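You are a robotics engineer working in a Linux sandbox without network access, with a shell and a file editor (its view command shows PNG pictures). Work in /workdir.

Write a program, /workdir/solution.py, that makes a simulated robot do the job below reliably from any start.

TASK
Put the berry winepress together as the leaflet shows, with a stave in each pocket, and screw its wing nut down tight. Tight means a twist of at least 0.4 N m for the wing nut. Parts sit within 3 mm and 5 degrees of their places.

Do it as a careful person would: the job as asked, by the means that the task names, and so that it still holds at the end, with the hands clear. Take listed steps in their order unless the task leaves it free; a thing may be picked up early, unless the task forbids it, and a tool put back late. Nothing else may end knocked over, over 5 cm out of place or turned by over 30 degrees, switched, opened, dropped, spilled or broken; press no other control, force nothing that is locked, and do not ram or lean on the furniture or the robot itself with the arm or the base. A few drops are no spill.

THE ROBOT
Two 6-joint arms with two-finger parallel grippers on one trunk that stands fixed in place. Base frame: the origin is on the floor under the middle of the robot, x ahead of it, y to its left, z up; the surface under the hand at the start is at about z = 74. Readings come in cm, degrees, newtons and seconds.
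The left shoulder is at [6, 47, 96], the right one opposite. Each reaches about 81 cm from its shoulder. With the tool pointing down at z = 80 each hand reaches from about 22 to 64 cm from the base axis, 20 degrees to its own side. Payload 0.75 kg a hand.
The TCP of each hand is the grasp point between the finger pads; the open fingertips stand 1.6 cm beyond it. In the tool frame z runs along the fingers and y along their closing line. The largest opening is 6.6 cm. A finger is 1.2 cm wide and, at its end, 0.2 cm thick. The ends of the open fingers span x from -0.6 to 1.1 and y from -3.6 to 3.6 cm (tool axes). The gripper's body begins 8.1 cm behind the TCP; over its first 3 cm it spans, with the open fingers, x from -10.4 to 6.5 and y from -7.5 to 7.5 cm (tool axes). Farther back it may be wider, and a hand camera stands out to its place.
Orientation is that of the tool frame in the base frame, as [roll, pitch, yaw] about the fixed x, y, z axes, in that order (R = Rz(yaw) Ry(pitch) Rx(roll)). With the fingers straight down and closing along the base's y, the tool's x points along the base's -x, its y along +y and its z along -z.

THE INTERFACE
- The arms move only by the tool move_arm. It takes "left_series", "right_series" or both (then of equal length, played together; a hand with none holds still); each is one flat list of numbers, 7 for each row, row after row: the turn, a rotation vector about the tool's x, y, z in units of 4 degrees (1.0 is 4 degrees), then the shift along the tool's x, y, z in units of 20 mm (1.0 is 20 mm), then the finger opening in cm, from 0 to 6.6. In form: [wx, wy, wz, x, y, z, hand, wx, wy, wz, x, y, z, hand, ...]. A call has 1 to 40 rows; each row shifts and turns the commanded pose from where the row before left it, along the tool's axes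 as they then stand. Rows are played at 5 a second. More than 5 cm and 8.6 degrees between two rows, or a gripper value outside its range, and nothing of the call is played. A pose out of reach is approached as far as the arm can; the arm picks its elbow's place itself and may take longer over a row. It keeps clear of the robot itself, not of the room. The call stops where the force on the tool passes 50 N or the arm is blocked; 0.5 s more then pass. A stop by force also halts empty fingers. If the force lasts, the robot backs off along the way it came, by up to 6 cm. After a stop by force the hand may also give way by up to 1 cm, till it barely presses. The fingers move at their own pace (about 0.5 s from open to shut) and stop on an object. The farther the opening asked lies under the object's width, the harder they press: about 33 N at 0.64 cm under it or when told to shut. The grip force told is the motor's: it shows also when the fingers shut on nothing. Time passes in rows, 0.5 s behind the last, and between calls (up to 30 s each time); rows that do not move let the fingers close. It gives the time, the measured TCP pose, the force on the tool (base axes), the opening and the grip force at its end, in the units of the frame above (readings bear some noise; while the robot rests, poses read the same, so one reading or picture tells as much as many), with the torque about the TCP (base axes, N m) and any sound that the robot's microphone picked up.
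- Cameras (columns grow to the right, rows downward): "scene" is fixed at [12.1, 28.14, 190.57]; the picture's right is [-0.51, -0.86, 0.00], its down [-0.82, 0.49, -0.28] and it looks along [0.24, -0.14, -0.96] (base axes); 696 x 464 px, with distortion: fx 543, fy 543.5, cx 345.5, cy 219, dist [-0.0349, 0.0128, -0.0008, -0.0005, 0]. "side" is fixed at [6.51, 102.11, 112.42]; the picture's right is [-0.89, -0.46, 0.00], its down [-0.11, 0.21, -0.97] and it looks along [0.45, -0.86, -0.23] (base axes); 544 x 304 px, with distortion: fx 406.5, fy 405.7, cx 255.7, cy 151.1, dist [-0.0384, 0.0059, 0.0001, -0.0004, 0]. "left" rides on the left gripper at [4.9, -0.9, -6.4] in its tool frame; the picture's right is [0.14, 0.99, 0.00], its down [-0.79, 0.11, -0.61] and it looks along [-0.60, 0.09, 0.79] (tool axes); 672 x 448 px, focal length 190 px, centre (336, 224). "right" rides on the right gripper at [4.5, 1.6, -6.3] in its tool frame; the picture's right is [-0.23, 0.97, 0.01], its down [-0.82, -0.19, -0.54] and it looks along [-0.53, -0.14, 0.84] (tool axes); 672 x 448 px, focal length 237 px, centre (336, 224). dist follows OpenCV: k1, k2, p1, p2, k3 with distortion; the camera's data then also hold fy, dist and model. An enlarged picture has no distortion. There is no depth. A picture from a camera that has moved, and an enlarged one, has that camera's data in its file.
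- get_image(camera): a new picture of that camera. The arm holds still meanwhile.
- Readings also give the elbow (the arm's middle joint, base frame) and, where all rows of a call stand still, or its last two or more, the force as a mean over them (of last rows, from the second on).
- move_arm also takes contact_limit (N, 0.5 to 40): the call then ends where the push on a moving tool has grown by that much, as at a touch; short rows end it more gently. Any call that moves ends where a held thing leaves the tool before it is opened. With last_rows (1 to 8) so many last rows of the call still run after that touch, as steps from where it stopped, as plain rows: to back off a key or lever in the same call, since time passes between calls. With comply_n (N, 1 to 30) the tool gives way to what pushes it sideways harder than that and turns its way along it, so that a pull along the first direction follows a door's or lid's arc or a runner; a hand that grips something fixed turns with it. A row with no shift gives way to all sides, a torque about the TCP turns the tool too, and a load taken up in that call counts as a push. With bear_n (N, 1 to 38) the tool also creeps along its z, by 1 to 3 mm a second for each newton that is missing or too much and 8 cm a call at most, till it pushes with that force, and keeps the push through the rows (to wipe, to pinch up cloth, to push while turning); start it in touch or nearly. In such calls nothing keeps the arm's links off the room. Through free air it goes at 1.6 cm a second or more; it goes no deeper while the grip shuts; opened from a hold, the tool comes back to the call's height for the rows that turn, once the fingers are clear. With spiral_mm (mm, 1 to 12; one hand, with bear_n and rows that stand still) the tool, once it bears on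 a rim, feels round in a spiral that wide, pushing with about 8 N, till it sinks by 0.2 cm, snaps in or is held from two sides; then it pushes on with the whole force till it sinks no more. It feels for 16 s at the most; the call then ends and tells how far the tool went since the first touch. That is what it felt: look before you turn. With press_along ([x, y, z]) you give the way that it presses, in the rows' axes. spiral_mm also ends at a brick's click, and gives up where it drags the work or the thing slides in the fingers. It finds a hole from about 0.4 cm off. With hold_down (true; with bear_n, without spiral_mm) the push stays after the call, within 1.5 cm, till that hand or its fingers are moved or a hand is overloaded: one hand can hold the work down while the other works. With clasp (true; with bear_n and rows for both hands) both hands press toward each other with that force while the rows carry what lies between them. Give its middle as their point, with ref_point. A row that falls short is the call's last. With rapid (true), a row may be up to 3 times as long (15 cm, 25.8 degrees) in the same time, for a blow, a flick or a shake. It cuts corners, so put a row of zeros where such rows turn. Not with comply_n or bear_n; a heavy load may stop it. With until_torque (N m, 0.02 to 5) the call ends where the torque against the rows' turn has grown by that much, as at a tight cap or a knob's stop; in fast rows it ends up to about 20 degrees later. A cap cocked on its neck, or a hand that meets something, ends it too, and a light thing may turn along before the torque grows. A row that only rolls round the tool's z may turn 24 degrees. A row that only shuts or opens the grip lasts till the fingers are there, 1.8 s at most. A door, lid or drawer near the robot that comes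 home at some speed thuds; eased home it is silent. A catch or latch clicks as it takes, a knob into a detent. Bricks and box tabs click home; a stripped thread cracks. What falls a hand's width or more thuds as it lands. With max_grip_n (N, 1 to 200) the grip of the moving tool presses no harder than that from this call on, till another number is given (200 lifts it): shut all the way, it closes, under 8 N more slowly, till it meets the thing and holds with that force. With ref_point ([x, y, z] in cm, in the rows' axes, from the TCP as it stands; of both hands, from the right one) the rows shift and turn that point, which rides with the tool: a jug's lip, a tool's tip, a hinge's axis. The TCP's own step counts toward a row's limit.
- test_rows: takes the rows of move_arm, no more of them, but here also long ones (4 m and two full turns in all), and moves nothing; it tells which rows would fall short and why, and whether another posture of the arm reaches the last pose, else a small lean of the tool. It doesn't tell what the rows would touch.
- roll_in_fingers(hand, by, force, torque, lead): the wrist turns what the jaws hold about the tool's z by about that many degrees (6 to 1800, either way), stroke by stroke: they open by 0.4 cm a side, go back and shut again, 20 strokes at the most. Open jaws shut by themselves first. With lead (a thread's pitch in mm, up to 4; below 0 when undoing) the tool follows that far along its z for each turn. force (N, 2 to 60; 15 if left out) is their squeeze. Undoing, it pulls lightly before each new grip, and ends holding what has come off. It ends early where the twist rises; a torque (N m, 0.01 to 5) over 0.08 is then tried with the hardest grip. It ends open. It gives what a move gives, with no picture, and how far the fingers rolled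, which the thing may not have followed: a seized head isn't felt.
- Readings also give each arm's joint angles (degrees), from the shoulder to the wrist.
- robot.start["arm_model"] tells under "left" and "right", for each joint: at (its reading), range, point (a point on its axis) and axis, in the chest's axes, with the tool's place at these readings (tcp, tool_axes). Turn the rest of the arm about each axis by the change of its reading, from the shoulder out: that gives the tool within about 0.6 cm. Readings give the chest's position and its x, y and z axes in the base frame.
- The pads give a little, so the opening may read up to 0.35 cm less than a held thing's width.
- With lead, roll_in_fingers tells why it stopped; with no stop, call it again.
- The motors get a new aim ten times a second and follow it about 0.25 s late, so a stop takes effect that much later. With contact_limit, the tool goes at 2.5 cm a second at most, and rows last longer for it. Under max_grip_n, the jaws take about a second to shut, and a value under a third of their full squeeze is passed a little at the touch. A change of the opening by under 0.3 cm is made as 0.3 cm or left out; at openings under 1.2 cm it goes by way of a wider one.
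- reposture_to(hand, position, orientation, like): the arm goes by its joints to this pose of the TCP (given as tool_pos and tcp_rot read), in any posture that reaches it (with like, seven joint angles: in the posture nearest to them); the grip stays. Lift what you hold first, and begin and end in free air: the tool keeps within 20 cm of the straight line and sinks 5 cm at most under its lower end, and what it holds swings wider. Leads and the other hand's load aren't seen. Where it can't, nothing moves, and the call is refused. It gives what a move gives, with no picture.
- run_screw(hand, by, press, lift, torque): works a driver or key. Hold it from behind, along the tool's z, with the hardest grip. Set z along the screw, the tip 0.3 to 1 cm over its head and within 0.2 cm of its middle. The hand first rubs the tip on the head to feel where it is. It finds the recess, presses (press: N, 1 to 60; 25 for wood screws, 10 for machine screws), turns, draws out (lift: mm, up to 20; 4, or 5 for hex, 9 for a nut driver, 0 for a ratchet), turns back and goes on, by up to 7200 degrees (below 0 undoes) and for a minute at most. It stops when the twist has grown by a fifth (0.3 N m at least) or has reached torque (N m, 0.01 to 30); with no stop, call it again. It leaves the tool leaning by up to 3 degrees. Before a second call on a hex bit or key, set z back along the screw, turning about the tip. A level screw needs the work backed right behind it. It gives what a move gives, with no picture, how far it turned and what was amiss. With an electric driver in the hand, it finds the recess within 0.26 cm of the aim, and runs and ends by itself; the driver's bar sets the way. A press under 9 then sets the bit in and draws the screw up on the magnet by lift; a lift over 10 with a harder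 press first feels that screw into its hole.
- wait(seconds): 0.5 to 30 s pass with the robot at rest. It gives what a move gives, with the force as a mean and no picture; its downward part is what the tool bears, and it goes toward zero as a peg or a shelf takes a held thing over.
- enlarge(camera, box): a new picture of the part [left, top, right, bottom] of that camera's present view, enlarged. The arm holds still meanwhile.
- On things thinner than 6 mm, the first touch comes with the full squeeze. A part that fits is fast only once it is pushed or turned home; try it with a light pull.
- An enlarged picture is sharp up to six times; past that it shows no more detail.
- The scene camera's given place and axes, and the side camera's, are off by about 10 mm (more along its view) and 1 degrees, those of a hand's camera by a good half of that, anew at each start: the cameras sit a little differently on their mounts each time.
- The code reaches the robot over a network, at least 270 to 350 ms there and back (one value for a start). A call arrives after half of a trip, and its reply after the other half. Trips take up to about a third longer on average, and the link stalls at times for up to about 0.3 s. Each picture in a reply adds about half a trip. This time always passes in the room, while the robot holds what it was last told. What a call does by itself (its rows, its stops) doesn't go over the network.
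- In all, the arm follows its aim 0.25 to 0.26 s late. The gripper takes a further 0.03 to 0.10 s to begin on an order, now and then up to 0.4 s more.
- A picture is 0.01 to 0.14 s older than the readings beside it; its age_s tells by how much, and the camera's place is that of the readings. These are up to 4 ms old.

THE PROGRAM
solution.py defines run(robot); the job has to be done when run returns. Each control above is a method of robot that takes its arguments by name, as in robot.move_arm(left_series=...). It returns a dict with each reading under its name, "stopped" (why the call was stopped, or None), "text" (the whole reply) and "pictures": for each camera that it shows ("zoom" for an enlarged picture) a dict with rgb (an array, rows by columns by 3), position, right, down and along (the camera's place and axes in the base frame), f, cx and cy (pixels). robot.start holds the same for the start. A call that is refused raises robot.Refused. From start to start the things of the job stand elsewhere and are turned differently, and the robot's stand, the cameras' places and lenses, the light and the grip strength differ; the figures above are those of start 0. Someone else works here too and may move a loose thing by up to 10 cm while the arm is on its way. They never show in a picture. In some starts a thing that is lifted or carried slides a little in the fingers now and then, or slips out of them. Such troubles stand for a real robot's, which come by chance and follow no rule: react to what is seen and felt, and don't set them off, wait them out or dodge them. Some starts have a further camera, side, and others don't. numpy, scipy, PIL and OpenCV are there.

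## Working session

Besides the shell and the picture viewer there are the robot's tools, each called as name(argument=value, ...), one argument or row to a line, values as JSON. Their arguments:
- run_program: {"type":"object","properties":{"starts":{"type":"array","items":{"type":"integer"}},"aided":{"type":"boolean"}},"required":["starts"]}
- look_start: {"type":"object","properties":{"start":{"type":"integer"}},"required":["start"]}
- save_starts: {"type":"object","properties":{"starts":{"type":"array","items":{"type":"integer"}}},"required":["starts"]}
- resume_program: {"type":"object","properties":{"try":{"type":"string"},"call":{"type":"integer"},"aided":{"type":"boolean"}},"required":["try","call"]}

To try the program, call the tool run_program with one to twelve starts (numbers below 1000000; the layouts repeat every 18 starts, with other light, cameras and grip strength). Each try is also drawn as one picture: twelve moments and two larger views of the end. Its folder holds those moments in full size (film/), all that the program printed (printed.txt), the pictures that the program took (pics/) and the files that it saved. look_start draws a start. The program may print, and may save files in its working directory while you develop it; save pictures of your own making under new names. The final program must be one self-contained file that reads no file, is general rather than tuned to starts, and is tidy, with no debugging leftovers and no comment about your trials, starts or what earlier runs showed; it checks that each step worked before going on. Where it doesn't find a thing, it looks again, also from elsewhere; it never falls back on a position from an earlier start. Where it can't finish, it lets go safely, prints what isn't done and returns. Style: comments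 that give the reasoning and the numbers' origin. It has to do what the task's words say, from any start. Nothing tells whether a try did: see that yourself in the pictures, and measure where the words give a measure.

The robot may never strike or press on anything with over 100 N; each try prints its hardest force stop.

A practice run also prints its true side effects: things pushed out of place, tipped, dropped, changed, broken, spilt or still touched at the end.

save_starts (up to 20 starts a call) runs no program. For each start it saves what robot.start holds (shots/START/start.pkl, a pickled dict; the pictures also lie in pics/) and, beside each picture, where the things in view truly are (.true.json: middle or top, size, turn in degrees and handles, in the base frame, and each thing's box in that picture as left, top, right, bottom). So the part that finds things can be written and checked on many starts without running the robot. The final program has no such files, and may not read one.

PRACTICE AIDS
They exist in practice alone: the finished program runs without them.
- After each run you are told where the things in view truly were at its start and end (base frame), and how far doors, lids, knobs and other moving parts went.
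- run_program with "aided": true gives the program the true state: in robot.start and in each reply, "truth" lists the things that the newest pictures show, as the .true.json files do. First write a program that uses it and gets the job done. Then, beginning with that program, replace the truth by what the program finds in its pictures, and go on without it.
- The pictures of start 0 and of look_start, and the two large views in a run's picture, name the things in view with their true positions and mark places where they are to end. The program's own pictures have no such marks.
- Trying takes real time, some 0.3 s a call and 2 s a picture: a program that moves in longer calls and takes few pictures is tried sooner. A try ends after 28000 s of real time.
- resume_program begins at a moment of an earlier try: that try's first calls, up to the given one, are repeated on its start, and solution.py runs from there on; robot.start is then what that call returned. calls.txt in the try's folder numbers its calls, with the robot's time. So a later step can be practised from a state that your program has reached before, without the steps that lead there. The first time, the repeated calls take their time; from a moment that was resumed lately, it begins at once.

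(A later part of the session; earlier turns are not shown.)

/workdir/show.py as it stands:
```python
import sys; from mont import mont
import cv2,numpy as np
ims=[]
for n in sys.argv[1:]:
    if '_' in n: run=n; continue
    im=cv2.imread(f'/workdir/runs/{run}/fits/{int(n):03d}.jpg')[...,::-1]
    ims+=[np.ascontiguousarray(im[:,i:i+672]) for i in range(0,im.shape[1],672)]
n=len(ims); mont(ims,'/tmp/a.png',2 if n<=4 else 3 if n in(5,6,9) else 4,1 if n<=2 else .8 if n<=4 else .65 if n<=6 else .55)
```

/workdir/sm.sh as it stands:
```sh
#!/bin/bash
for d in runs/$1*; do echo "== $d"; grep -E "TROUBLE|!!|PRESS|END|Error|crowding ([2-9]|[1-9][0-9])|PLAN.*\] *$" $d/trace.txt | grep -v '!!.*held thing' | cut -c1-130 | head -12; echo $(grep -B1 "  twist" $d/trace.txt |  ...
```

run_program(
  starts=[90,98,91,92,93,94,95,96,97,99,100,101],
  aided=true,
)

```text
start 90: the program ran to its end; ended at 1858 s after 921 calls; force stops 0; side effects: none; picture: runs/049_start90/film.png
truly, at the start (base frame, cm): stave middle [46.3, 46.4, 78.7], turned 70.0 degrees; stave middle [44.9, 42.7, 78.7], turned 70.0 degrees; stave middle [43.6, 39.0, 78.7], turned 70.0 degrees; stave middle [42.2, 35.3, 78.7], turned 70.0 degrees; stave middle [40.9, 31.6, 78.7], turned 70.0 degrees; stave middle [34.2, -1.2, 78.7], turned 95.0 degrees; stave middle [34.6, -5.2, 78.7], turned 95.0 degrees; stave middle [35.0, -9.1, 78.7], turned 95.0 degrees; stave middle [35.3, -13.0, 78.7], turned -85.0 degrees; stave middle [35.7, -17.0, 78.7], turned 95.0 degrees; drain disc middle [57.1, 51.7, 74.9], turned -55.0 degrees; pressing plate middle [50.0, -14.0, 75.8], turned 139.0 degrees; spacer block middle [43.1, -32.9, 75.3], turned -158.0 degrees; thrust collar middle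 [58.9, -18.6, 74.6], turned -49.0 degrees; hoop middle [35.9, 15.3, 75.8], turned -161.0 degrees; wing nut middle [56.7, -29.6, 75.7], turned 54.0 degrees
truly, at the end (base frame, cm): stave middle [54.7, 14.1, 81.3], turned -178.0 degrees; stave middle [50.2, 10.5, 81.3], turned 74.0 degrees; stave middle [51.9, 13.1, 81.3], turned -141.0 degrees; stave middle [59.6, 10.9, 81.3], turned -70.0 degrees; stave middle [55.1, 4.3, 81.3], turned 1.0 degrees; stave middle [59.7, 7.9, 81.3], turned 74.0 degrees; stave middle [50.3, 7.5, 81.3], turned 111.0 degrees; stave middle [57.6, 13.3, 81.3], turned 145.0 degrees; stave middle [52.2, 5.1, 81.3], turned -34.0 degrees; stave middle [58.0, 5.3, 81.3], turned 39.0 degrees; drain disc middle [55.0, 9.2, 80.4], turned -53.0 degrees; pressing plate middle [54.9, 9.3, 83.1], turned -128.0 degrees; spacer block middle [54.8, 9.2, 86.1], turned -21.0 degrees; thrust collar middle [54.9, 9.2, 88.0], turned 73.0 degrees; hoop middle [54.9, 9.2, 85.8], turned -88.0 degrees; wing nut middle [54.9, 9.2, 90.3], turned 125.0 degrees
The press is together and its nut is tight.

start 98: the program ran to its end; ended at 1748 s after 816 calls; force stops 0; side effects: none; picture: runs/049_start98/film.png
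truly, at the start (base frame, cm): stave middle [38.8, 39.3, 78.7], turned 80.0 degrees; stave middle [38.2, 35.3, 78.7], turned -98.0 degrees; stave middle [37.5, 31.3, 78.7], turned 80.0 degrees; stave middle [36.8, 27.3, 78.7], turned 80.0 degrees; stave middle [36.1, 23.3, 78.7], turned 80.0 degrees; stave middle [34.1, -1.4, 78.7], turned -128.0 degrees; stave middle [31.4, -4.4, 78.7], turned 49.0 degrees; stave middle [28.7, -7.5, 78.7], turned 49.0 degrees; stave middle [26.0, -10.5, 78.7], turned 49.0 degrees; stave middle [23.3, -13.6, 78.7], turned -128.0 degrees; drain disc middle [52.5, 41.5, 74.7], turned 3.0 degrees; pressing plate middle [35.0, 13.1, 75.6], turned 89.0 degrees; spacer block middle [69.1, -22.9, 75.1], turned 39.0 degrees; thrust collar middle [25.5, -37.2, 74.4], turned 147.0 degrees; hoop middle [56.3, 24.0, 75.6], turned 154.0 degrees; wing nut middle [39.9, -49.1, 75.5], turned 135.0 degrees
truly, at the end (base frame, cm): stave middle [51.8, 0.4, 81.3], turned 95.0 degrees; stave middle [50.6, 3.2, 81.3], turned 131.0 degrees; stave middle [44.8, 4.7, 81.3], turned 23.0 degrees; stave middle [41.7, -0.4, 81.3], turned -85.0 degrees; stave middle [47.9, 4.9, 81.3], turned -14.0 degrees; stave middle [51.1, -2.6, 81.3], turned -122.0 degrees; stave middle [48.7, -4.7, 81.3], turned 22.0 degrees; stave middle [42.4, 2.7, 81.3], turned 58.0 degrees; stave middle [45.6, -4.9, 81.3], turned 166.0 degrees; stave middle [42.8, -3.3, 81.3], turned 130.0 degrees; drain disc middle [46.7, 0.1, 80.4], turned 20.0 degrees; pressing plate middle [46.7, 0.1, 83.1], turned 16.0 degrees; spacer block middle [46.8, -0.1, 86.3], turned 119.0 degrees; thrust collar middle [46.8, -0.1, 88.2], turned 59.0 degrees; hoop middle [46.7, -0.1, 85.9], turned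 76.0 degrees; wing nut middle [46.7, 0.0, 90.6], turned 25.0 degrees
The press is together and its nut is tight.

start 91: the program ran to its end; ended at 1696 s after 825 calls; force stops 0; side effects: none; picture: runs/049_start91/film.png
truly, at the start (base frame, cm): stave middle [37.8, 27.4, 78.8], turned 85.0 degrees; stave middle [37.5, 23.6, 78.8], turned 85.0 degrees; stave middle [37.1, 19.8, 78.8], turned -97.0 degrees; stave middle [36.8, 15.9, 78.8], turned 85.0 degrees; stave middle [36.5, 12.1, 78.8], turned 85.0 degrees; stave middle [44.5, -25.7, 78.8], turned 62.0 degrees; stave middle [42.7, -29.1, 78.8], turned 62.0 degrees; stave middle [40.9, -32.5, 78.8], turned 62.0 degrees; stave middle [39.2, -35.9, 78.8], turned 62.0 degrees; stave middle [37.4, -39.3, 78.8], turned -116.0 degrees; drain disc middle [54.4, 26.0, 75.1], turned 180.0 degrees; pressing plate middle [36.9, 3.4, 75.9], turned 47.0 degrees; spacer block middle [34.7, -52.1, 75.5], turned -76.0 degrees; thrust collar middle [54.0, -24.8, 74.8], turned -112.0 degrees; hoop middle [58.4, 7.2, 75.9], turned 90.0 degrees; wing nut middle [61.8, -48.5, 75.8], turned -71.0 degrees
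truly, at the end (base frame, cm): stave middle [48.3, -10.0, 81.4], turned 100.0 degrees; stave middle [56.3, -5.8, 81.3], turned 136.0 degrees; stave middle [53.6, -4.5, 81.3], turned -7.0 degrees; stave middle [52.3, -14.0, 81.3], turned -8.0 degrees; stave middle [57.3, -11.3, 81.3], turned 64.0 degrees; stave middle [49.7, -12.7, 81.3], turned -45.0 degrees; stave middle [57.7, -8.4, 81.3], turned -80.0 degrees; stave middle [50.7, -5.1, 81.3], turned -152.0 degrees; stave middle [55.2, -13.5, 81.3], turned -152.0 degrees; stave middle [48.6, -7.2, 81.3], turned 64.0 degrees; drain disc middle [52.9, -9.3, 80.5], turned -143.0 degrees; pressing plate middle [53.0, -9.2, 83.0], turned 10.0 degrees; spacer block middle [53.0, -9.2, 86.0], turned 126.0 degrees; thrust collar middle [53.0, -9.2, 87.8], turned -164.0 degrees; hoop middle [53.1, -9.4, 85.7], turned 82.0 degrees; wing nut middle [52.9, -9.3, 90.0], turned 89.0 degrees
The press is together and its nut is tight.

start 92: the program ran to its end; ended at 1631 s after 792 calls; force stops 0; side effects: none; picture: runs/049_start92/film.png
truly, at the start (base frame, cm): stave middle [45.8, 37.9, 78.2], turned -98.0 degrees; stave middle [45.1, 34.0, 78.2], turned 81.0 degrees; stave middle [44.5, 30.1, 78.2], turned 81.0 degrees; stave middle [43.9, 26.1, 78.2], turned 81.0 degrees; stave middle [43.3, 22.2, 78.2], turned 81.0 degrees; stave middle [42.7, -22.7, 78.2], turned 68.0 degrees; stave middle [41.2, -26.4, 78.2], turned 68.0 degrees; stave middle [39.7, -30.1, 78.2], turned 68.0 degrees; stave middle [38.2, -33.8, 78.2], turned -115.0 degrees; stave middle [36.7, -37.5, 78.2], turned 68.0 degrees; drain disc middle [64.4, 45.5, 74.3], turned 25.0 degrees; pressing plate middle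 [52.8, -23.8, 75.2], turned 138.0 degrees; spacer block middle [28.4, -32.5, 74.7], turned -117.0 degrees; thrust collar middle [59.4, -35.5, 74.0], turned -16.0 degrees; hoop middle [58.2, 15.0, 75.2], turned -157.0 degrees; wing nut middle [35.8, -6.6, 75.1], turned 80.0 degrees
truly, at the end (base frame, cm): stave middle [57.2, -0.3, 80.8], turned -48.0 degrees; stave middle [58.6, -3.1, 80.8], turned 97.0 degrees; stave middle [54.6, 1.2, 80.8], turned -11.0 degrees; stave middle [49.9, -7.1, 80.8], turned -47.0 degrees; stave middle [48.7, -4.3, 80.8], turned 97.0 degrees; stave middle [55.7, -8.2, 80.8], turned -156.0 degrees; stave middle [49.3, -1.3, 80.8], turned -119.0 degrees; stave middle [52.7, -8.6, 80.8], turned 169.0 degrees; stave middle [58.0, -6.2, 80.8], turned 60.0 degrees; stave middle [51.5, 0.9, 80.8], turned -155.0 degrees; drain disc middle [53.6, -3.7, 79.9], turned 28.0 degrees; pressing plate middle [53.7, -3.7, 82.6], turned -113.0 degrees; spacer block middle [53.6, -3.8, 85.7], turned 126.0 degrees; thrust collar middle [53.8, -3.7, 87.6], turned 78.0 degrees; hoop middle [53.6, -3.6, 85.3], turned -102.0 degrees; wing nut middle [53.6, -3.7, 89.9], turned 116.0 degrees
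The press is together and its nut is tight.

start 93: the program ran to its end; ended at 1798 s after 858 calls; force stops 0; side effects: none; picture: runs/049_start93/film.png
truly, at the start (base frame, cm): stave middle [28.9, 38.9, 79.4], turned 111.0 degrees; stave middle [30.3, 35.3, 79.4], turned 111.0 degrees; stave middle [31.7, 31.6, 79.4], turned 111.0 degrees; stave middle [33.1, 28.0, 79.4], turned 111.0 degrees; stave middle [34.6, 24.3, 79.4], turned 108.0 degrees; stave middle [36.5, -10.6, 79.4], turned 98.0 degrees; stave middle [37.3, -14.4, 79.4], turned 101.0 degrees; stave middle [38.1, -18.2, 79.4], turned 101.0 degrees; stave middle [38.9, -22.1, 79.4], turned 101.0 degrees; stave middle [39.6, -25.9, 79.4], turned 101.0 degrees; drain disc middle [46.7, 35.7, 75.5], turned -67.0 degrees; pressing plate middle [33.4, 9.7, 76.4], turned 73.0 degrees; spacer block middle [43.9, -39.7, 75.9], turned 158.0 degrees; thrust collar middle [44.0, -4.2, 75.2], turned 56.0 degrees; hoop middle [66.4, -38.5, 76.4], turned -127.0 degrees; wing nut middle [50.8, -5.6, 76.3], turned 68.0 degrees
truly, at the end (base frame, cm): stave middle [50.5, 3.3, 81.9], turned -30.0 degrees; stave middle [48.5, 5.6, 81.9], turned -66.0 degrees; stave middle [55.5, 11.7, 81.9], turned -31.0 degrees; stave middle [49.7, 11.2, 81.9], turned 42.0 degrees; stave middle [57.8, 6.6, 81.9], turned -102.0 degrees; stave middle [48.2, 8.6, 81.9], turned 78.0 degrees; stave middle [57.4, 9.6, 81.9], turned 114.0 degrees; stave middle [52.4, 12.4, 81.9], turned -174.0 degrees; stave middle [53.5, 2.7, 81.9], turned 6.0 degrees; stave middle [56.3, 3.9, 81.9], turned 42.0 degrees; drain disc middle [52.9, 7.6, 81.0], turned 164.0 degrees; pressing plate middle [53.0,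 7.7, 83.7], turned 154.0 degrees; spacer block middle [53.0, 7.5, 86.7], turned -64.0 degrees; thrust collar middle [52.9, 7.6, 88.5], turned 62.0 degrees; hoop middle [52.8, 7.4, 86.5], turned -84.0 degrees; wing nut middle [52.9, 7.6, 90.8], turned -19.0 degrees
The press is together and its nut is tight.

start 94: the program ran to its end; ended at 1677 s after 843 calls; force stops 0; side effects: none; picture: runs/049_start94/film.png
truly, at the start (base frame, cm): stave middle [30.1, 42.7, 78.1], turned 103.0 degrees; stave middle [31.0, 38.9, 78.1], turned 103.0 degrees; stave middle [31.9, 35.0, 78.1], turned 103.0 degrees; stave middle [32.9, 31.1, 78.1], turned 103.0 degrees; stave middle [33.8, 27.3, 78.1], turned 103.0 degrees; stave middle [36.9, -13.7, 78.1], turned 91.0 degrees; stave middle [36.9, -17.6, 78.1], turned 90.0 degrees; stave middle [36.9, -21.6, 78.1], turned 90.0 degrees; stave middle [36.9, -25.6, 78.1], turned 90.0 degrees; stave middle [36.9, -29.5, 78.1], turned 90.0 degrees; drain disc middle [31.9, 9.2, 74.3], turned -63.0 degrees; pressing plate middle [64.3, -16.2, 75.2], turned -30.0 degrees; spacer block middle [65.5, -40.2, 74.7], turned 15.0 degrees; thrust collar middle [46.1, -19.0, 74.0], turned 34.0 degrees; hoop middle [50.4, 32.4, 75.2], turned -151.0 degrees; wing nut middle [60.8, -30.1, 75.1], turned 105.0 degrees
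truly, at the end (base frame, cm): stave middle [55.0, 8.4, 80.7], turned -60.0 degrees; stave middle [49.6, 10.8, 80.7], turned 12.0 degrees; stave middle [48.6, 1.4, 80.7], turned -24.0 degrees; stave middle [52.7, 10.4, 80.7], turned -24.0 degrees; stave middle [46.3, 3.4, 80.7], turned -60.0 degrees; stave middle [55.5, 5.3, 80.7], turned 84.0 degrees; stave middle [54.4, 2.6, 80.7], turned -132.0 degrees; stave middle [47.0, 9.2, 80.7], turned -132.0 degrees; stave middle [51.7, 1.0, 80.7], turned -168.0 degrees; stave middle [45.7, 6.4, 80.7], turned -96.0 degrees; drain disc middle [50.7, 5.9, 79.8], turned 54.0 degrees; pressing plate middle [50.7, 5.8, 82.5], turned -64.0 degrees; spacer block middle [50.6, 5.9, 85.6], turned 11.0 degrees; thrust collar middle [50.8, 5.8, 87.5], turned 134.0 degrees; hoop middle [50.7, 5.9, 85.2], turned -78.0 degrees; wing nut middle [50.6, 5.9, 89.8], turned 151.0 degrees
The press is together and its nut is tight.

start 95: the program ran to its end; ended at 1989 s after 900 calls; force stops 0; side effects: none; picture: runs/049_start95/film.png
truly, at the start (base frame, cm): stave middle [42.0, 32.0, 79.4], turned 58.0 degrees; stave middle [39.9, 28.5, 79.4], turned 58.0 degrees; stave middle [37.7, 25.0, 79.4], turned 58.0 degrees; stave middle [35.5, 21.5, 79.4], turned 58.0 degrees; stave middle [33.4, 18.0, 79.4], turned 59.0 degrees; stave middle [44.6, -13.3, 79.4], turned 71.0 degrees; stave middle [43.1, -17.1, 79.4], turned 70.0 degrees; stave middle [41.7, -21.0, 79.4], turned 73.0 degrees; stave middle [40.3, -24.8, 79.4], turned 70.0 degrees; stave middle [38.8, -28.7, 79.4], turned -112.0 degrees; drain disc middle [43.6, 46.8, 75.4], turned -24.0 degrees; pressing plate middle [54.0, -42.3, 76.3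], turned 171.0 degrees; spacer block middle [43.0, -44.0, 75.8], turned -61.0 degrees; thrust collar middle [62.3, -40.8, 75.1], turned 28.0 degrees; hoop middle [31.5, 0.8, 76.3], turned -76.0 degrees; wing nut middle [65.6, -10.6, 76.2], turned -43.0 degrees
truly, at the end (base frame, cm): stave middle [51.8, 4.0, 82.1], turned 139.0 degrees; stave middle [53.4, 1.3, 82.1], turned 103.0 degrees; stave middle [43.3, -1.0, 82.1], turned -77.0 degrees; stave middle [45.0, -3.8, 82.1], turned -40.0 degrees; stave middle [48.8, 5.3, 82.1], turned -5.0 degrees; stave middle [43.7, 2.1, 82.1], turned 67.0 degrees; stave middle [47.9, -5.0, 82.1], turned -5.0 degrees; stave middle [51.1, -4.3, 82.1], turned 31.0 degrees; stave middle [53.0, -1.8, 82.1], turned -113.0 degrees; stave middle [45.7, 4.5, 82.1], turned 31.0 degrees; drain disc middle [48.3, 0.1, 81.1], turned 31.0 degrees; pressing plate middle [48.4, 0.2, 83.9], turned -44.0 degrees; spacer block middle [48.4, 0.2, 87.1], turned 84.0 degrees; thrust collar middle [48.4, 0.1, 89.0], turned 113.0 degrees; hoop middle [48.3, 0.2, 86.7], turned -95.0 degrees; wing nut middle [48.4, 0.1, 91.4], turned 20.0 degrees
The press is together and its nut is tight.

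start 96: the program ran to its end; ended at 1519 s after 752 calls; force stops 0; side effects: none; picture: runs/049_start96/film.png
truly, at the start (base frame, cm): stave middle [25.8, 46.9, 77.8], turned 105.0 degrees; stave middle [26.8, 43.1, 77.8], turned -74.0 degrees; stave middle [27.8, 39.3, 77.8], turned 105.0 degrees; stave middle [28.8, 35.5, 77.8], turned 103.0 degrees; stave middle [29.8, 31.7, 77.8], turned 101.0 degrees; stave middle [37.8, -0.8, 77.8], turned 45.0 degrees; stave middle [35.0, -3.6, 77.8], turned 45.0 degrees; stave middle [32.2, -6.4, 77.8], turned 45.0 degrees; stave middle [29.5, -9.2, 77.8], turned 45.0 degrees; stave middle [26.7, -12.0, 77.8], turned 42.0 degrees; drain disc middle [40.9, 57.4, 74.0], turned -84.0 degrees; pressing plate middle [57.6, -7.3, 74.9], turned 170.0 degrees; spacer block middle [29.1, -29.1, 74.4], turned -80.0 degrees; thrust collar middle [41.4, 4.3, 73.7], turned 166.0 degrees; hoop middle [46.8, 26.4, 74.9], turned 142.0 degrees; wing nut middle [56.8, 7.5, 74.8], turned -8.0 degrees
truly, at the end (base frame, cm): stave middle [45.8, 10.8, 80.4], turned 34.0 degrees; stave middle [47.7, 13.2, 80.4], turned 70.0 degrees; stave middle [40.3, 19.0, 80.4], turned 35.0 degrees; stave middle [38.4, 16.6, 80.4], turned -109.0 degrees; stave middle [43.2, 19.7, 80.4], turned -2.0 degrees; stave middle [38.3, 13.5, 80.4], turned 106.0 degrees; stave middle [42.9, 10.1, 80.4], turned 178.0 degrees; stave middle [47.7, 16.3, 80.4], turned 106.0 degrees; stave middle [46.0, 18.7, 80.4], turned -37.0 degrees; stave middle [40.0, 11.0, 80.4], turned 142.0 degrees; drain disc middle [43.0, 14.9, 79.5], turned 170.0 degrees; pressing plate middle [43.0, 14.8, 82.2], turned 169.0 degrees; spacer block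 middle [43.0, 14.9, 85.2], turned -170.0 degrees; thrust collar middle [43.1, 14.9, 87.1], turned 150.0 degrees; hoop middle [42.9, 14.9, 84.9], turned -92.0 degrees; wing nut middle [43.0, 14.9, 89.4], turned -48.0 degrees
The press is together and its nut is tight.

start 97: the program ran to its end; ended at 1787 s after 820 calls; force stops 0; side effects: none; picture: runs/049_start97/film.png
truly, at the start (base frame, cm): stave middle [46.4, 26.4, 78.5], turned -73.0 degrees; stave middle [47.4, 22.5, 78.5], turned 106.0 degrees; stave middle [48.5, 18.7, 78.5], turned 106.0 degrees; stave middle [49.6, 14.8, 78.5], turned 106.0 degrees; stave middle [50.7, 11.0, 78.5], turned 106.0 degrees; stave middle [47.9, -28.1, 78.5], turned 65.0 degrees; stave middle [46.2, -31.8, 78.5], turned 65.0 degrees; stave middle [44.5, -35.4, 78.5], turned -112.0 degrees; stave middle [42.8, -39.0, 78.5], turned 65.0 degrees; stave middle [41.2, -42.6, 78.5], turned 65.0 degrees; drain disc middle [49.6, 39.0, 74.6], turned 133.0 degrees; pressing plate middle [63.8, -25.8, 75.5], turned 5.0 degrees; spacer block middle [31.2, -34.8, 75.0], turned 67.0 degrees; thrust collar middle [71.0, -37.7, 74.3], turned -106.0 degrees; hoop middle [39.4, 1.1, 75.5], turned -49.0 degrees; wing nut middle [46.8, -19.4, 75.4], turned -120.0 degrees
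truly, at the end (base frame, cm): stave middle [57.1, 1.6, 81.1], turned -9.0 degrees; stave middle [51.4, -4.1, 81.1], turned 99.0 degrees; stave middle [52.8, -7.0, 81.1], turned 135.0 degrees; stave middle [54.0, 1.1, 81.1], turned 27.0 degrees; stave middle [59.8, 0.1, 81.1], turned 135.0 degrees; stave middle [61.3, -2.5, 81.1], turned 99.0 degrees; stave middle [55.6, -8.2, 81.1], turned -8.0 degrees; stave middle [51.9, -1.1, 81.1], turned 63.0 degrees; stave middle [58.6, -7.8, 81.1], turned -154.0 degrees; stave middle [60.8, -5.6, 81.1], turned -117.0 degrees; drain disc middle [56.4, -3.4, 80.2], turned -145.0 degrees; pressing plate middle [56.4, -3.3, 82.9], turned -3.0 degrees; spacer block middle [56.4, -3.3, 86.0], turned -179.0 degrees; thrust collar middle [56.4, -3.3, 87.9], turned -100.0 degrees; hoop middle [56.3, -3.3, 85.6], turned -99.0 degrees; wing nut middle [56.3, -3.4, 90.2], turned 76.0 degrees
A step did not work: stopped in row 8 (right hand): the held thing left the tool.
The press is together and its nut is tight.

start 99: the program ran to its end; ended at 1715 s after 831 calls; force stops 0; side effects: none; picture: runs/049_start99/film.png
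truly, at the start (base frame, cm): stave middle [34.6, 15.6, 78.9], turned 69.0 degrees; stave middle [33.3, 12.2, 78.9], turned 69.0 degrees; stave middle [32.0, 8.7, 78.9], turned 69.0 degrees; stave middle [30.7, 5.2, 78.9], turned 69.0 degrees; stave middle [29.3, 1.7, 78.9], turned 69.0 degrees; stave middle [24.3, -22.0, 78.9], turned 98.0 degrees; stave middle [24.8, -25.7, 78.9], turned 98.0 degrees; stave middle [25.3, -29.4, 78.9], turned 98.0 degrees; stave middle [25.9, -33.1, 78.9], turned 98.0 degrees; stave middle [26.4, -36.8, 78.9], turned 99.0 degrees; drain disc middle [56.2, -22.6, 75.2], turned 88.0 degrees; pressing plate middle [33.3, -10.1, 76.1], turned -1.0 degrees; spacer block middle [59.6, 28.7, 75.6], turned 128.0 degrees; thrust collar middle [40.4, -27.2, 74.9], turned -133.0 degrees; hoop middle [48.0, 8.0, 76.1], turned 13.0 degrees; wing nut middle [64.8, -51.9, 76.0], turned -14.0 degrees
truly, at the end (base frame, cm): stave middle [49.0, -6.7, 81.3], turned 141.0 degrees; stave middle [46.4, -5.6, 81.3], turned -3.0 degrees; stave middle [48.7, -14.2, 81.3], turned 32.0 degrees; stave middle [45.8, -14.9, 81.3], turned -3.0 degrees; stave middle [50.5, -11.9, 81.3], turned 70.0 degrees; stave middle [41.8, -8.6, 81.3], turned -111.0 degrees; stave middle [43.6, -6.3, 81.3], turned -147.0 degrees; stave middle [43.2, -13.8, 81.3], turned 140.0 degrees; stave middle [41.7, -11.4, 81.3], turned -75.0 degrees; stave middle [50.6, -9.0, 81.3], turned -75.0 degrees; drain disc middle [46.1, -10.2, 80.4], turned 115.0 degrees; pressing plate middle [46.1, -10.3, 83.0], turned 25.0 degrees; spacer block middle [46.2, -10.2, 85.9], turned 155.0 degrees; thrust collar middle [46.0, -10.2, 87.6], turned -31.0 degrees; hoop middle [46.0,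 -10.3, 85.5], turned -94.0 degrees; wing nut middle [46.1, -10.2, 89.8], turned 1.0 degrees
The press is together and its nut is tight.

start 100: the program ran to its end; ended at 1659 s after 801 calls; force stops 0; side effects: none; picture: runs/049_start100/film.png
truly, at the start (base frame, cm): stave middle [37.7, 29.5, 79.5], turned 84.0 degrees; stave middle [37.3, 25.7, 79.5], turned 84.0 degrees; stave middle [37.0, 21.9, 79.5], turned 84.0 degrees; stave middle [36.6, 18.1, 79.5], turned 84.0 degrees; stave middle [36.2, 14.3, 79.5], turned 84.0 degrees; stave middle [37.0, -11.9, 79.5], turned 77.0 degrees; stave middle [36.1, -15.6, 79.5], turned 77.0 degrees; stave middle [35.3, -19.3, 79.5], turned 77.0 degrees; stave middle [34.4, -23.0, 79.5], turned 77.0 degrees; stave middle [33.6, -26.7, 79.5], turned 77.0 degrees; drain disc middle [66.0, -15.6, 75.8], turned -133.0 degrees; pressing plate middle [38.3, -1.5, 76.7], turned -6.0 degrees; spacer block middle [57.7, 33.5, 76.2], turned 100.0 degrees; thrust collar middle [59.6, -32.5, 75.5], turned 14.0 degrees; hoop middle [54.4, 15.1, 76.7], turned 150.0 degrees; wing nut middle [39.2, -42.5, 76.6], turned -179.0 degrees
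truly, at the end (base frame, cm): stave middle [56.1, 2.7, 82.0], turned 172.0 degrees; stave middle [50.8, -2.9, 82.0], turned 100.0 degrees; stave middle [58.7, 1.4, 82.0], turned -44.0 degrees; stave middle [52.1, -5.5, 82.0], turned 136.0 degrees; stave middle [59.6, -4.1, 82.0], turned 64.0 degrees; stave middle [60.1, -1.2, 82.0], turned 100.0 degrees; stave middle [54.7, -6.7, 82.0], turned -8.0 degrees; stave middle [57.6, -6.2, 82.0], turned -152.0 degrees; stave middle [51.1, 0.0, 82.0], turned -116.0 degrees; stave middle [53.1, 2.2, 82.0], turned -152.0 degrees; drain disc middle [55.4, -2.1, 81.2], turned -67.0 degrees; pressing plate middle [55.4, -2.1, 83.7], turned -59.0 degrees; spacer block middle [55.3, -2.0, 86.7], turned 153.0 degrees; thrust collar middle [55.4, -2.0, 88.5], turned -39.0 degrees; hoop middle [55.4, -2.1, 86.3], turned 82.0 degrees; wing nut middle [55.4, -2.0, 90.6], turned -64.0 degrees
The press is together and its nut is tight.

start 101: the program ran to its end; ended at 1810 s after 855 calls; force stops 0; side effects: none; picture: runs/049_start101/film.png
truly, at the start (base frame, cm): stave middle [45.7, 29.0, 77.9], turned 84.0 degrees; stave middle [45.2, 25.2, 77.9], turned 83.0 degrees; stave middle [44.8, 21.4, 77.9], turned 83.0 degrees; stave middle [44.3, 17.5, 77.9], turned 83.0 degrees; stave middle [43.9, 13.7, 77.9], turned 83.0 degrees; stave middle [47.2, -13.8, 77.9], turned 105.0 degrees; stave middle [48.2, -17.5, 77.9], turned 105.0 degrees; stave middle [49.2, -21.2, 77.9], turned 105.0 degrees; stave middle [50.1, -25.0, 77.9], turned 105.0 degrees; stave middle [51.1, -28.7, 77.9], turned 105.0 degrees; drain disc middle [63.3, -23.1, 74.2], turned 29.0 degrees; pressing plate middle [41.2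, 4.1, 75.0], turned -127.0 degrees; spacer block middle [56.4, 45.7, 74.6], turned 59.0 degrees; thrust collar middle [49.7, -43.1, 73.9], turned 162.0 degrees; hoop middle [65.7, 14.7, 75.0], turned -167.0 degrees; wing nut middle [42.4, -39.3, 74.9], turned -116.0 degrees
truly, at the end (base frame, cm): stave middle [54.9, 0.5, 80.4], turned 138.0 degrees; stave middle [57.7, -0.8, 80.4], turned 174.0 degrees; stave middle [58.6, 8.8, 80.4], turned 174.0 degrees; stave middle [61.4, 7.6, 80.4], turned 137.0 degrees; stave middle [53.5, 3.0, 80.4], turned 102.0 degrees; stave middle [62.8, 5.0, 80.5], turned 102.0 degrees; stave middle [53.8, 6.0, 80.4], turned 66.0 degrees; stave middle [60.6, -0.2, 80.4], turned -150.0 degrees; stave middle [62.5, 2.1, 80.5], turned 66.0 degrees; stave middle [55.8, 8.2, 80.4], turned 30.0 degrees; drain disc middle [58.1, 4.0, 79.6], turned -6.0 degrees; pressing plate middle [58.2, 4.1, 82.2], turned -163.0 degrees; spacer block middle [58.2, 4.1, 85.1], turned -36.0 degrees; thrust collar middle [58.3, 4.0, 87.0], turned 111.0 degrees; hoop middle [58.0, 3.9, 84.8], turned -97.0 degrees; wing nut middle [58.2, 4.0, 89.2], turned -103.0 degrees
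The press is together and its nut is tight.
```

```bash
cd /workdir && ./sm.sh 049 | cut -c1-170
```

```text
== runs/049_start100
[801] END t 1658.7 [] 16 [ 0.28 -0.23 -0.11] []
nut height -0.037 yaw 124.6 twist right 7.6 20 n=1 nut height -0.031 yaw 115.7 [788] torque 1.21 [24.6, 10.2, -1.1] 3.84
== runs/049_start101
[488] PRESS hoop -1.3 left (0, 41, 0, 0.5, 0) [-0.39  5.61  3.22]
[824] PRESS hoop 5.7 left (315, 33, 0, 1.5, 2) [-3.91 -3.63  1.53]
[855] END t 1809.0 [] 16 [ 0.13  0.32 -0.12] ['hoop 0.22 1']
nut height -0.042 yaw 90.5 twist right 15.7 8 n=1 nut height -0.054 yaw 77.0 [816] torque 1.2 [12.1, 7.4, -5.8] 2.83
== runs/049_start90
[479] PRESS hoop 0.9 left (0, 33, 0, 0.5, 0) [-0.08  5.73  2.81]
[498] PLAN pressing plate 0 11.7 right (0, 24, 0, 3.6, 0) [34.9   9.   74.13]
[600] PLAN thrust collar 0 11.6 right (0, 24, 0, 3.2, 0) [32.5   6.3  74.13]
[660] PLAN wing nut 0 12.0 right (0, 24, 0, 3.0, 0) [34.9   9.   74.13]
[921] END t 1857.6 [] 16 [-0.06  0.42 -0.16] []
nut height -0.020 yaw 143.1 twist left 8.2 13 n=6 nut height -0.031 yaw 124.7 [907] torque 1.31 [-23.4, 8.3, 0.7] 2.92
== runs/049_start91
[461] PRESS hoop -2.9 right (0, 48, 0, 0.5, 0) [0.07 5.14 3.31]
[813] !! move_arm ["right hand out of reach, approached as far as the arm can: row 1 (row 1: the arm can't take that pose from thi
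[825] END t 1695.0 [] 16 [-0.2  -0.16 -0.17] []
nut height -0.048 yaw 100.1 twist right 2.1 27 n=10 nut height -0.049 yaw 89.1 [812] torque 1.32 [24.4, 14.6, -3.9] 2.81
== runs/049_start92
[792] END t 1630.7 [] 16 [ 0.39  0.27 -0.14] ['thrust collar 0.20 0']
nut height -0.027 yaw 123.9 twist right 6.2 22 n=4 nut height -0.021 yaw 115.6 [779] torque 1.34 [25.2, 16.3, -3.6] 2.92
== runs/049_start93
[492] PRESS hoop -2.2 left (0, 33, 0, 0.5, 0) [-0.16  5.5   3.1 ]
[858] END t 1797.2 [] 16 [-1.   -0.41 -0.15] ['stave 0.23 3', 'hoop 0.29 2']
nut height -0.050 yaw -7.5 twist left 1.9 19 n=11 nut height -0.052 yaw -18.9 [844] torque 1.41 [-17.2, 8.5, -2.0] 2.83
== runs/049_start94
[843] END t 1676.2 [] 16 [ 0.15  0.3  -0.07] []
nut height -0.045 yaw -19.1 twist left 1.9 19 n=10 nut height -0.040 yaw -29.8 [830] torque 1.13 [-19.1, 10.6, 0.0] 2.88
== runs/049_start95
[469] PRESS hoop 0.1 right (180, 33, 0, 0.5, 0) [-0.48 -5.93  3.38]
[900] END t 1988.8 [] 16 [-0.01  0.12 -0.27] []
nut height -0.034 yaw -146.9 twist left 5.7 22 n=6 nut height -0.022 yaw -159.5 [887] torque 1.24 [11.8, -19.1, -0.9] 2.99
== runs/049_start96
[499]   travel left crowding 2.0 (9, 7)
[752] END t 1518.3 [] 16 [-0.07 -0.63 -0.13] []
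nut height -0.024 yaw 142.7 twist left 1.5 27 n=11 nut height -0.024 yaw 132.1 [740] torque 1.23 [-16.7, 7.0, -0.5] 2.83
== runs/049_start97
[553] TROUBLE stopped in row 8 (right hand): the held thing left the tool
[820] END t 1786.0 [] 16 [ 0.26 -0.3  -0.07] ['stave 0.20 2']
nut height -0.018 yaw 90.9 twist right 3.6 22 n=6 nut height -0.029 yaw 76.7 [807] torque 1.42 [22.1, 12.7, -2.3] 2.95
== runs/049_start98
[816] END t 1747.6 [] 16 [-0.7  -0.77 -0.19] []
nut height -0.043 yaw 28.5 twist left 4.5 24 n=5 nut height -0.039 yaw 25.4 [801] torque 1.18 [11.2, -19.4, -0.7] 2.97
== runs/049_start99
[821] PRESS hoop 0.1 right (180, 24, 0, 0.5, 0) [-0.21 -5.51  2.98]
[831] END t 1714.7 [] 16 [-0.26 -0.03 -0.2 ] []
nut height -0.041 yaw -162.0 twist right 1.1 16 n=12 nut height -0.043 yaw -179.3 [813] torque 1.33 [-17.3, -23.8, -3.9] 2.7
```

```bash
cd /workdir && for s in 93 101; do grep -E '^\[' runs/049_start$s/trace.txt | awk '/PLAN hoop/{p=1} /PLAN pressing/{p=0} p' | grep -vE "state saved|settle" | cut -c1-150 | tail -22; grep -E '^\[' runs/049_start$s/trace.txt | tail -22 | grep -E "hoop|sits|pressed" | cut -c1-150; echo; done; cat dev/sits.py
```

```text
[458] PLAN hoop 0 4.6 right (180, 55, 0, 0.5, 0) 
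[461]   fit 122 take hoop 0.79 378 [ 67.67 -37.99  74.85] yaw 142.9 lean 0.2 sd [0.05 0.04 0.04]
[461]   moved by [-0.22 -0.14  0.06 -0.    0.    0.01]
[465]   gripped 0.53 0.49 [ 0.06 -0.02  0.14]
[467]   travel right crowding 0.1 (9, 27)
[471]   fit 123 look hoop 0.45 613 [53.75  8.16 92.07] yaw -173.8 lean 0.7 sd [0.04 0.04 0.03]
[471]   slid [ 0.1   0.01  0.08  0.34  0.15 -0.48] 0.45 [0.04 0.04 0.03]
[471]   over place: lift 7.8 fall 0.00
[479]   fit 124 look hoop 0.60 597 [53.98  7.97 86.36] yaw -173.8 lean 0.3 sd [0.04 0.03 0.03]
[479]   slid [-0.15 -0.03 -0.05  0.   -0.13 -0.07] 0.6 [0.04 0.03 0.03]
[482]   down 0.18 [ 0.11 -0.05  0.73] [-10.4, -15.8, 4.5]
[483]   down -0.55 [0.08 0.11 0.63] [-5.0, -7.2, 7.3]
[486]   fit 125 look hoop 0.64 548 [53.97  8.1  85.26] yaw -173.5 lean 0.4 sd [0.04 0.04 0.03]
[486]   slid [ 0.03  0.01  0.03 -0.13  0.17  0.18] 0.64 [0.04 0.04 0.03]
[492]   fit 126 look hoop 0.71 725 [53.77  7.9  84.8 ] yaw -174.3 lean 2.2 sd [0.03 0.04 0.03]
[492]   sits [ 0.14  0.1   0.11 -1.47  1.66 -0.62]
[492] PRESS hoop -2.2 left (0, 33, 0, 0.5, 0) [-0.16  5.5   3.1 ]
[496]   fit 127 anchor base 0.56 537 [53.98  7.92 74.63] yaw 6.3 lean 0.1 sd [0.08 0.12 0.07]
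[501]   fit 128 look hoop 0.70 742 [53.78  7.97 84.81] yaw 5.8 lean 2.2 sd [0.03 0.04 0.03]
[501]   sits [0.01 0.07 0.   0.06 0.15 0.09]
[852]   fit 167 look hoop 0.68 635 [53.77  7.94 84.81] yaw 5.7 lean 2.2 sd [0.03 0.04 0.03]
[852]   sits [-0.01 -0.03  0.01  0.04  0.   -0.09]
[858] END t 1797.2 [] 16 [-1.   -0.41 -0.15] ['stave 0.23 3', 'hoop 0.29 2']

[473]   fit 115 look hoop 0.65 599 [58.02  3.62 90.86] yaw 174.0 lean 0.8 sd [0.04 0.05 0.03]
[473]   slid [-0.02  0.03  0.09  0.18 -0.05 -0.09] 0.65 [0.04 0.05 0.03]
[473]   over place: lift 7.7 fall 0.00
[477]   fit 116 look hoop 0.63 548 [58.01  3.66 84.75] yaw 173.7 lean 0.3 sd [0.04 0.05 0.03]
[477]   slid [ 0.02 -0.    0.01  0.09 -0.05  0.  ] 0.63 [0.04 0.05 0.03]
[478]   down 0.18 [ 0.02 -0.04  0.56] [-0.7, -1.3, 5.5]
[479]   down -0.38 [ 0.11 -0.13  0.4 ] [0.3, -3.6, 7.0]
[480]   down -0.77 [ 0.2  -0.06  0.19] [5.1, -10.5, 8.9]
[483]   fit 117 look hoop 0.61 528 [58.17  3.8  83.62] yaw 174.2 lean 2.1 sd [0.04 0.05 0.03]
[483]   slid [ 0.01  0.01 -0.04 -1.82  0.06  0.85] 0.61 [0.04 0.05 0.03]
[488]   fit 118 look hoop 0.61 672 [57.9   3.81 83.45] yaw 174.4 lean 2.7 sd [0.03 0.04 0.03]
[488]   sits [ 0.19 -0.11  0.26 -1.42  2.3   0.81]
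[488] PRESS hoop -1.3 left (0, 41, 0, 0.5, 0) [-0.39  5.61  3.22]
[492]   fit 119 look hoop 0.67 780 [57.91  3.83 83.46] yaw -5.6 lean 2.8 sd [0.03 0.04 0.03]
[492]   sits [ 0.01  0.02  0.01  0.07 -0.02 -0.05]
[497]   gripped 0.51 0.48 [ 0.1  -0.    0.09]
[498]   pressed 0 [0.15 0.08 0.33] [0.13 0.09 0.33] [-18.3, 15.2, 4.5]
[499]   pressed 8 [0.12 0.08 0.22] [0.11 0.09 0.22] [-17.9, 15.5, 6.2]
[500]   pressed 16 [-0.03  0.06 -0.05] [-0.01  0.05 -0.04] [-10.6, 10.9, 8.8]
[501]   pressed 0 [-0.04  0.01 -0.02] [-0.02  0.01 -0.03] [0.8, -2.1, 3.6]
[507]   fit 120 look hoop 0.66 744 [57.89  3.61 83.19] yaw -7.0 lean 0.7 sd [0.03 0.04 0.03]
[507]   sits [-0.18 -0.09  0.01 -0.14 -0.73 -0.58]
[824]   fit 159 look hoop 0.55 524 [57.89  3.68 83.37] yaw -7.1 lean 1.0 sd [0.04 0.04 0.04]
[824]   sits [-0.    0.07  0.17 -0.39 -0.09 -0.1 ]
[824] PRESS hoop 5.7 left (315, 33, 0, 1.5, 2) [-3.91 -3.63  1.53]
[833]   fit 161 look hoop 0.66 680 [57.87  3.61 83.21] yaw -7.2 lean 0.8 sd [0.03 0.04 0.03]
[833]   sits [-0.01 -0.07 -0.16  0.17  0.11 -0.09]
[841]   pressed 0 [-0.12 -0.06  0.12] [-0.11 -0.07  0.12] [-21.6, 18.5, 1.1]
[842]   pressed 8 [-0.11 -0.07  0.12] [-0.1  -0.08  0.11] [3.5, -4.1, 8.4]
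[843]   pressed 16 [-0.13 -0.06  0.08] [-0.11 -0.09  0.09] [-17.1, 13.8, 7.4]
[844]   pressed 0 [-0.12 -0.07  0.09] [-0.11 -0.08  0.1 ] [1.4, -3.7, 7.2]
[849]   fit 162 look hoop 0.66 667 [57.9   3.61 83.2 ] yaw -7.0 lean 0.8 sd [0.03 0.04 0.03]
[849]   sits [-0.17 -0.08  0.01 -0.2  -0.74 -0.62]
[855] END t 1809.0 [] 16 [ 0.13  0.32 -0.12] ['hoop 0.22 1']

import glob,re,sys,numpy as np,collections
np.set_printoptions(precision=2,suppress=True)
D=collections.defaultdict(list); S=collections.defaultdict(list)
for f in sorted(sum((glob.glob(f'/workdir/runs/{a}*/trace.txt') for a in sys.argv[1:]),[])):
    h=[]
    for l in open(f):
        m=re.search(r'fit \d+ (look|take) (.*?) (\d\.\d\d) ',l)
        if m: name=m.group(2); S[m.group(1),name].append(float(m.group(3)))
        m=re.search(r'sits \[(.*?)\]',l)
        if m:
            v=np.array(m.group(1).split(),float); D[name].append(np.linalg.norm(v[:3]))
            if name=='hoop': h.append('%.2f/%.2f/%.1f/%.1f'%(np.hypot(*v[:2]),v[2],np.hypot(*v[3:5]),v[5]))
    print(f[14:25],*h)
for k,v in D.items(): print(k,len(v),np.sort(v)[-5:])
for k,v in S.items():
    if min(v)<.45: print(k,len(v),np.sort(v)[:5])
```

```bash
cd /workdir && python dev/sits.py 035 038 049 | cut -c1-150
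```

```text
035_start27 0.16/0.21/2.5/-1.3 0.04/0.03/0.6/-0.1 0.04/-0.02/0.5/0.2 0.07/0.02/0.7/0.1
035_start28
035_start30 0.03/0.02/0.8/-0.1 0.05/0.01/0.0/-0.1
035_start31
035_start35 0.27/0.19/2.6/0.0 0.03/-0.00/0.0/0.0 0.10/-0.00/0.6/1.0 0.03/-0.02/0.1/-0.1
035_start54 0.04/-0.04/0.3/-0.1
038_start23 0.13/0.15/1.8/-0.6 0.01/-0.01/0.2/0.1
038_start29 0.07/-0.01/0.1/0.6 0.16/-0.06/0.2/0.4 0.07/0.09/0.3/-0.1
038_start32 0.06/-0.02/0.6/0.2 0.00/0.02/0.0/0.1
038_start33 0.17/0.02/0.9/-0.0 0.02/-0.00/0.1/0.1
038_start34 0.22/0.13/2.3/-0.1 0.04/-0.00/0.0/-0.0 0.05/0.00/0.6/0.4 0.02/0.07/0.1/0.0
038_start38 0.12/-0.06/0.2/-0.8 0.02/0.08/0.2/-0.1 0.05/0.03/0.0/0.1
038_start39 0.12/-0.00/1.2/0.2 0.08/0.02/0.3/0.0
038_start44 0.14/-0.06/0.1/1.8 0.04/0.00/0.1/0.1
038_start46 0.37/0.33/2.5/0.6 0.00/0.02/0.1/-0.1 0.33/0.10/1.7/1.3 0.02/0.01/0.0/-0.0 0.12/0.03/0.6/-0.1 0.01/-0.02/0.1/0.1
038_start49 0.05/-0.07/0.1/0.2 0.04/0.02/0.0/-0.2
038_start55 0.26/0.49/2.7/-0.1 0.04/0.02/0.2/-0.1 0.27/0.31/3.6/-0.2 0.03/-0.01/0.5/0.1 0.24/-0.01/0.3/0.7 0.02/0.01/0.2/-0.2 0.14/-0.03/0.0/0.8 0.01/
038_start72 0.16/-0.03/0.6/-2.0
049_start10 0.05/-0.04/0.1/0.3 0.04/0.01/0.1/-0.1
049_start10 0.22/0.26/2.7/0.8 0.02/0.01/0.1/-0.1 0.20/0.01/0.7/-0.6 0.07/0.17/0.4/-0.1 0.07/-0.16/0.2/-0.1 0.19/0.01/0.8/-0.6
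049_start90 0.22/-0.04/0.2/-1.5 0.02/-0.01/0.0/0.1 0.02/-0.06/0.1/-0.6 0.03/0.01/0.0/0.2
049_start91 0.28/0.26/2.7/0.0 0.05/0.01/0.1/-0.1 0.19/0.04/1.0/-0.1 0.02/0.03/0.1/-0.1
049_start92 0.10/-0.04/0.2/-1.0 0.04/0.02/0.3/0.0
049_start93 0.17/0.11/2.2/-0.6 0.07/0.00/0.2/0.1 0.03/0.01/0.0/-0.1
049_start94 0.04/-0.07/0.1/-0.1 0.02/0.01/0.0/-0.0
049_start95 0.23/0.40/1.5/-1.7 0.03/-0.03/0.3/0.1 0.11/-0.02/0.6/-0.4 0.02/0.03/0.3/-0.1
049_start96 0.08/-0.03/0.9/0.2 0.03/0.05/0.2/-0.0
049_start97 0.06/-0.04/0.2/0.0 0.04/0.03/0.2/0.0
049_start98 0.06/-0.01/0.3/0.2 0.04/-0.04/0.2/-0.1
049_start99 0.09/0.09/1.6/-0.6 0.10/0.14/1.2/-0.0 0.02/-0.25/0.1/-0.1
drain disc 30 [0.1  0.11 0.11 0.12 0.13]
stave 292 [0.09 0.1  0.1  0.11 0.13]
hoop 84 [0.38 0.41 0.46 0.5  0.56]
pressing plate 29 [0.11 0.12 0.13 0.14 0.29]
spacer block 27 [0.1  0.1  0.1  0.11 0.12]
thrust collar 28 [0.1  0.1  0.12 0.13 0.3 ]
wing nut 28 [0.3  0.33 0.35 0.36 0.39]
('take', 'drain disc') 33 [0.01 0.73 0.75 0.75 0.76]
('take', '?') 371 [0. 0. 0. 0. 0.]
('look', 'stave') 1378 [0.26 0.29 0.31 0.34 0.34]
('take', 'hoop') 32 [0.03 0.35 0.65 0.69 0.7 ]
('look', 'hoop') 178 [0.12 0.17 0.21 0.45 0.47]
('take', 'pressing plate') 32 [0.   0.   0.75 0.76 0.77]
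('look', 'pressing plate') 121 [0.44 0.49 0.49 0.49 0.49]
('look', 'spacer block') 111 [0.35 0.35 0.36 0.37 0.38]
('take', 'thrust collar') 31 [0.   0.46 0.59 0.62 0.67]
('look', 'thrust collar') 117 [0.04 0.23 0.24 0.28 0.28]
('look', 'wing nut') 482 [0.27 0.29 0.3  0.31 0.32]
('take', 'stave') 88 [0. 0. 0. 0. 0.]
```

```bash
cd /workdir && python show.py 049_start93 126 167 && ls runs/049_start93 runs/049_start93/pics | head -20; ls runs/049_start93/pics | tail -3
```

```text
runs/049_start93:
calls.txt
film
film.png
fits
pics
printed.txt
solution.py
states
trace.txt

runs/049_start93/pics:
000_left.json
000_left.png
000_right.json
000_right.png
000_scene.json
000_scene.png
000_side.json
000_side.png
912_zoom.png
918_zoom.json
918_zoom.png
```

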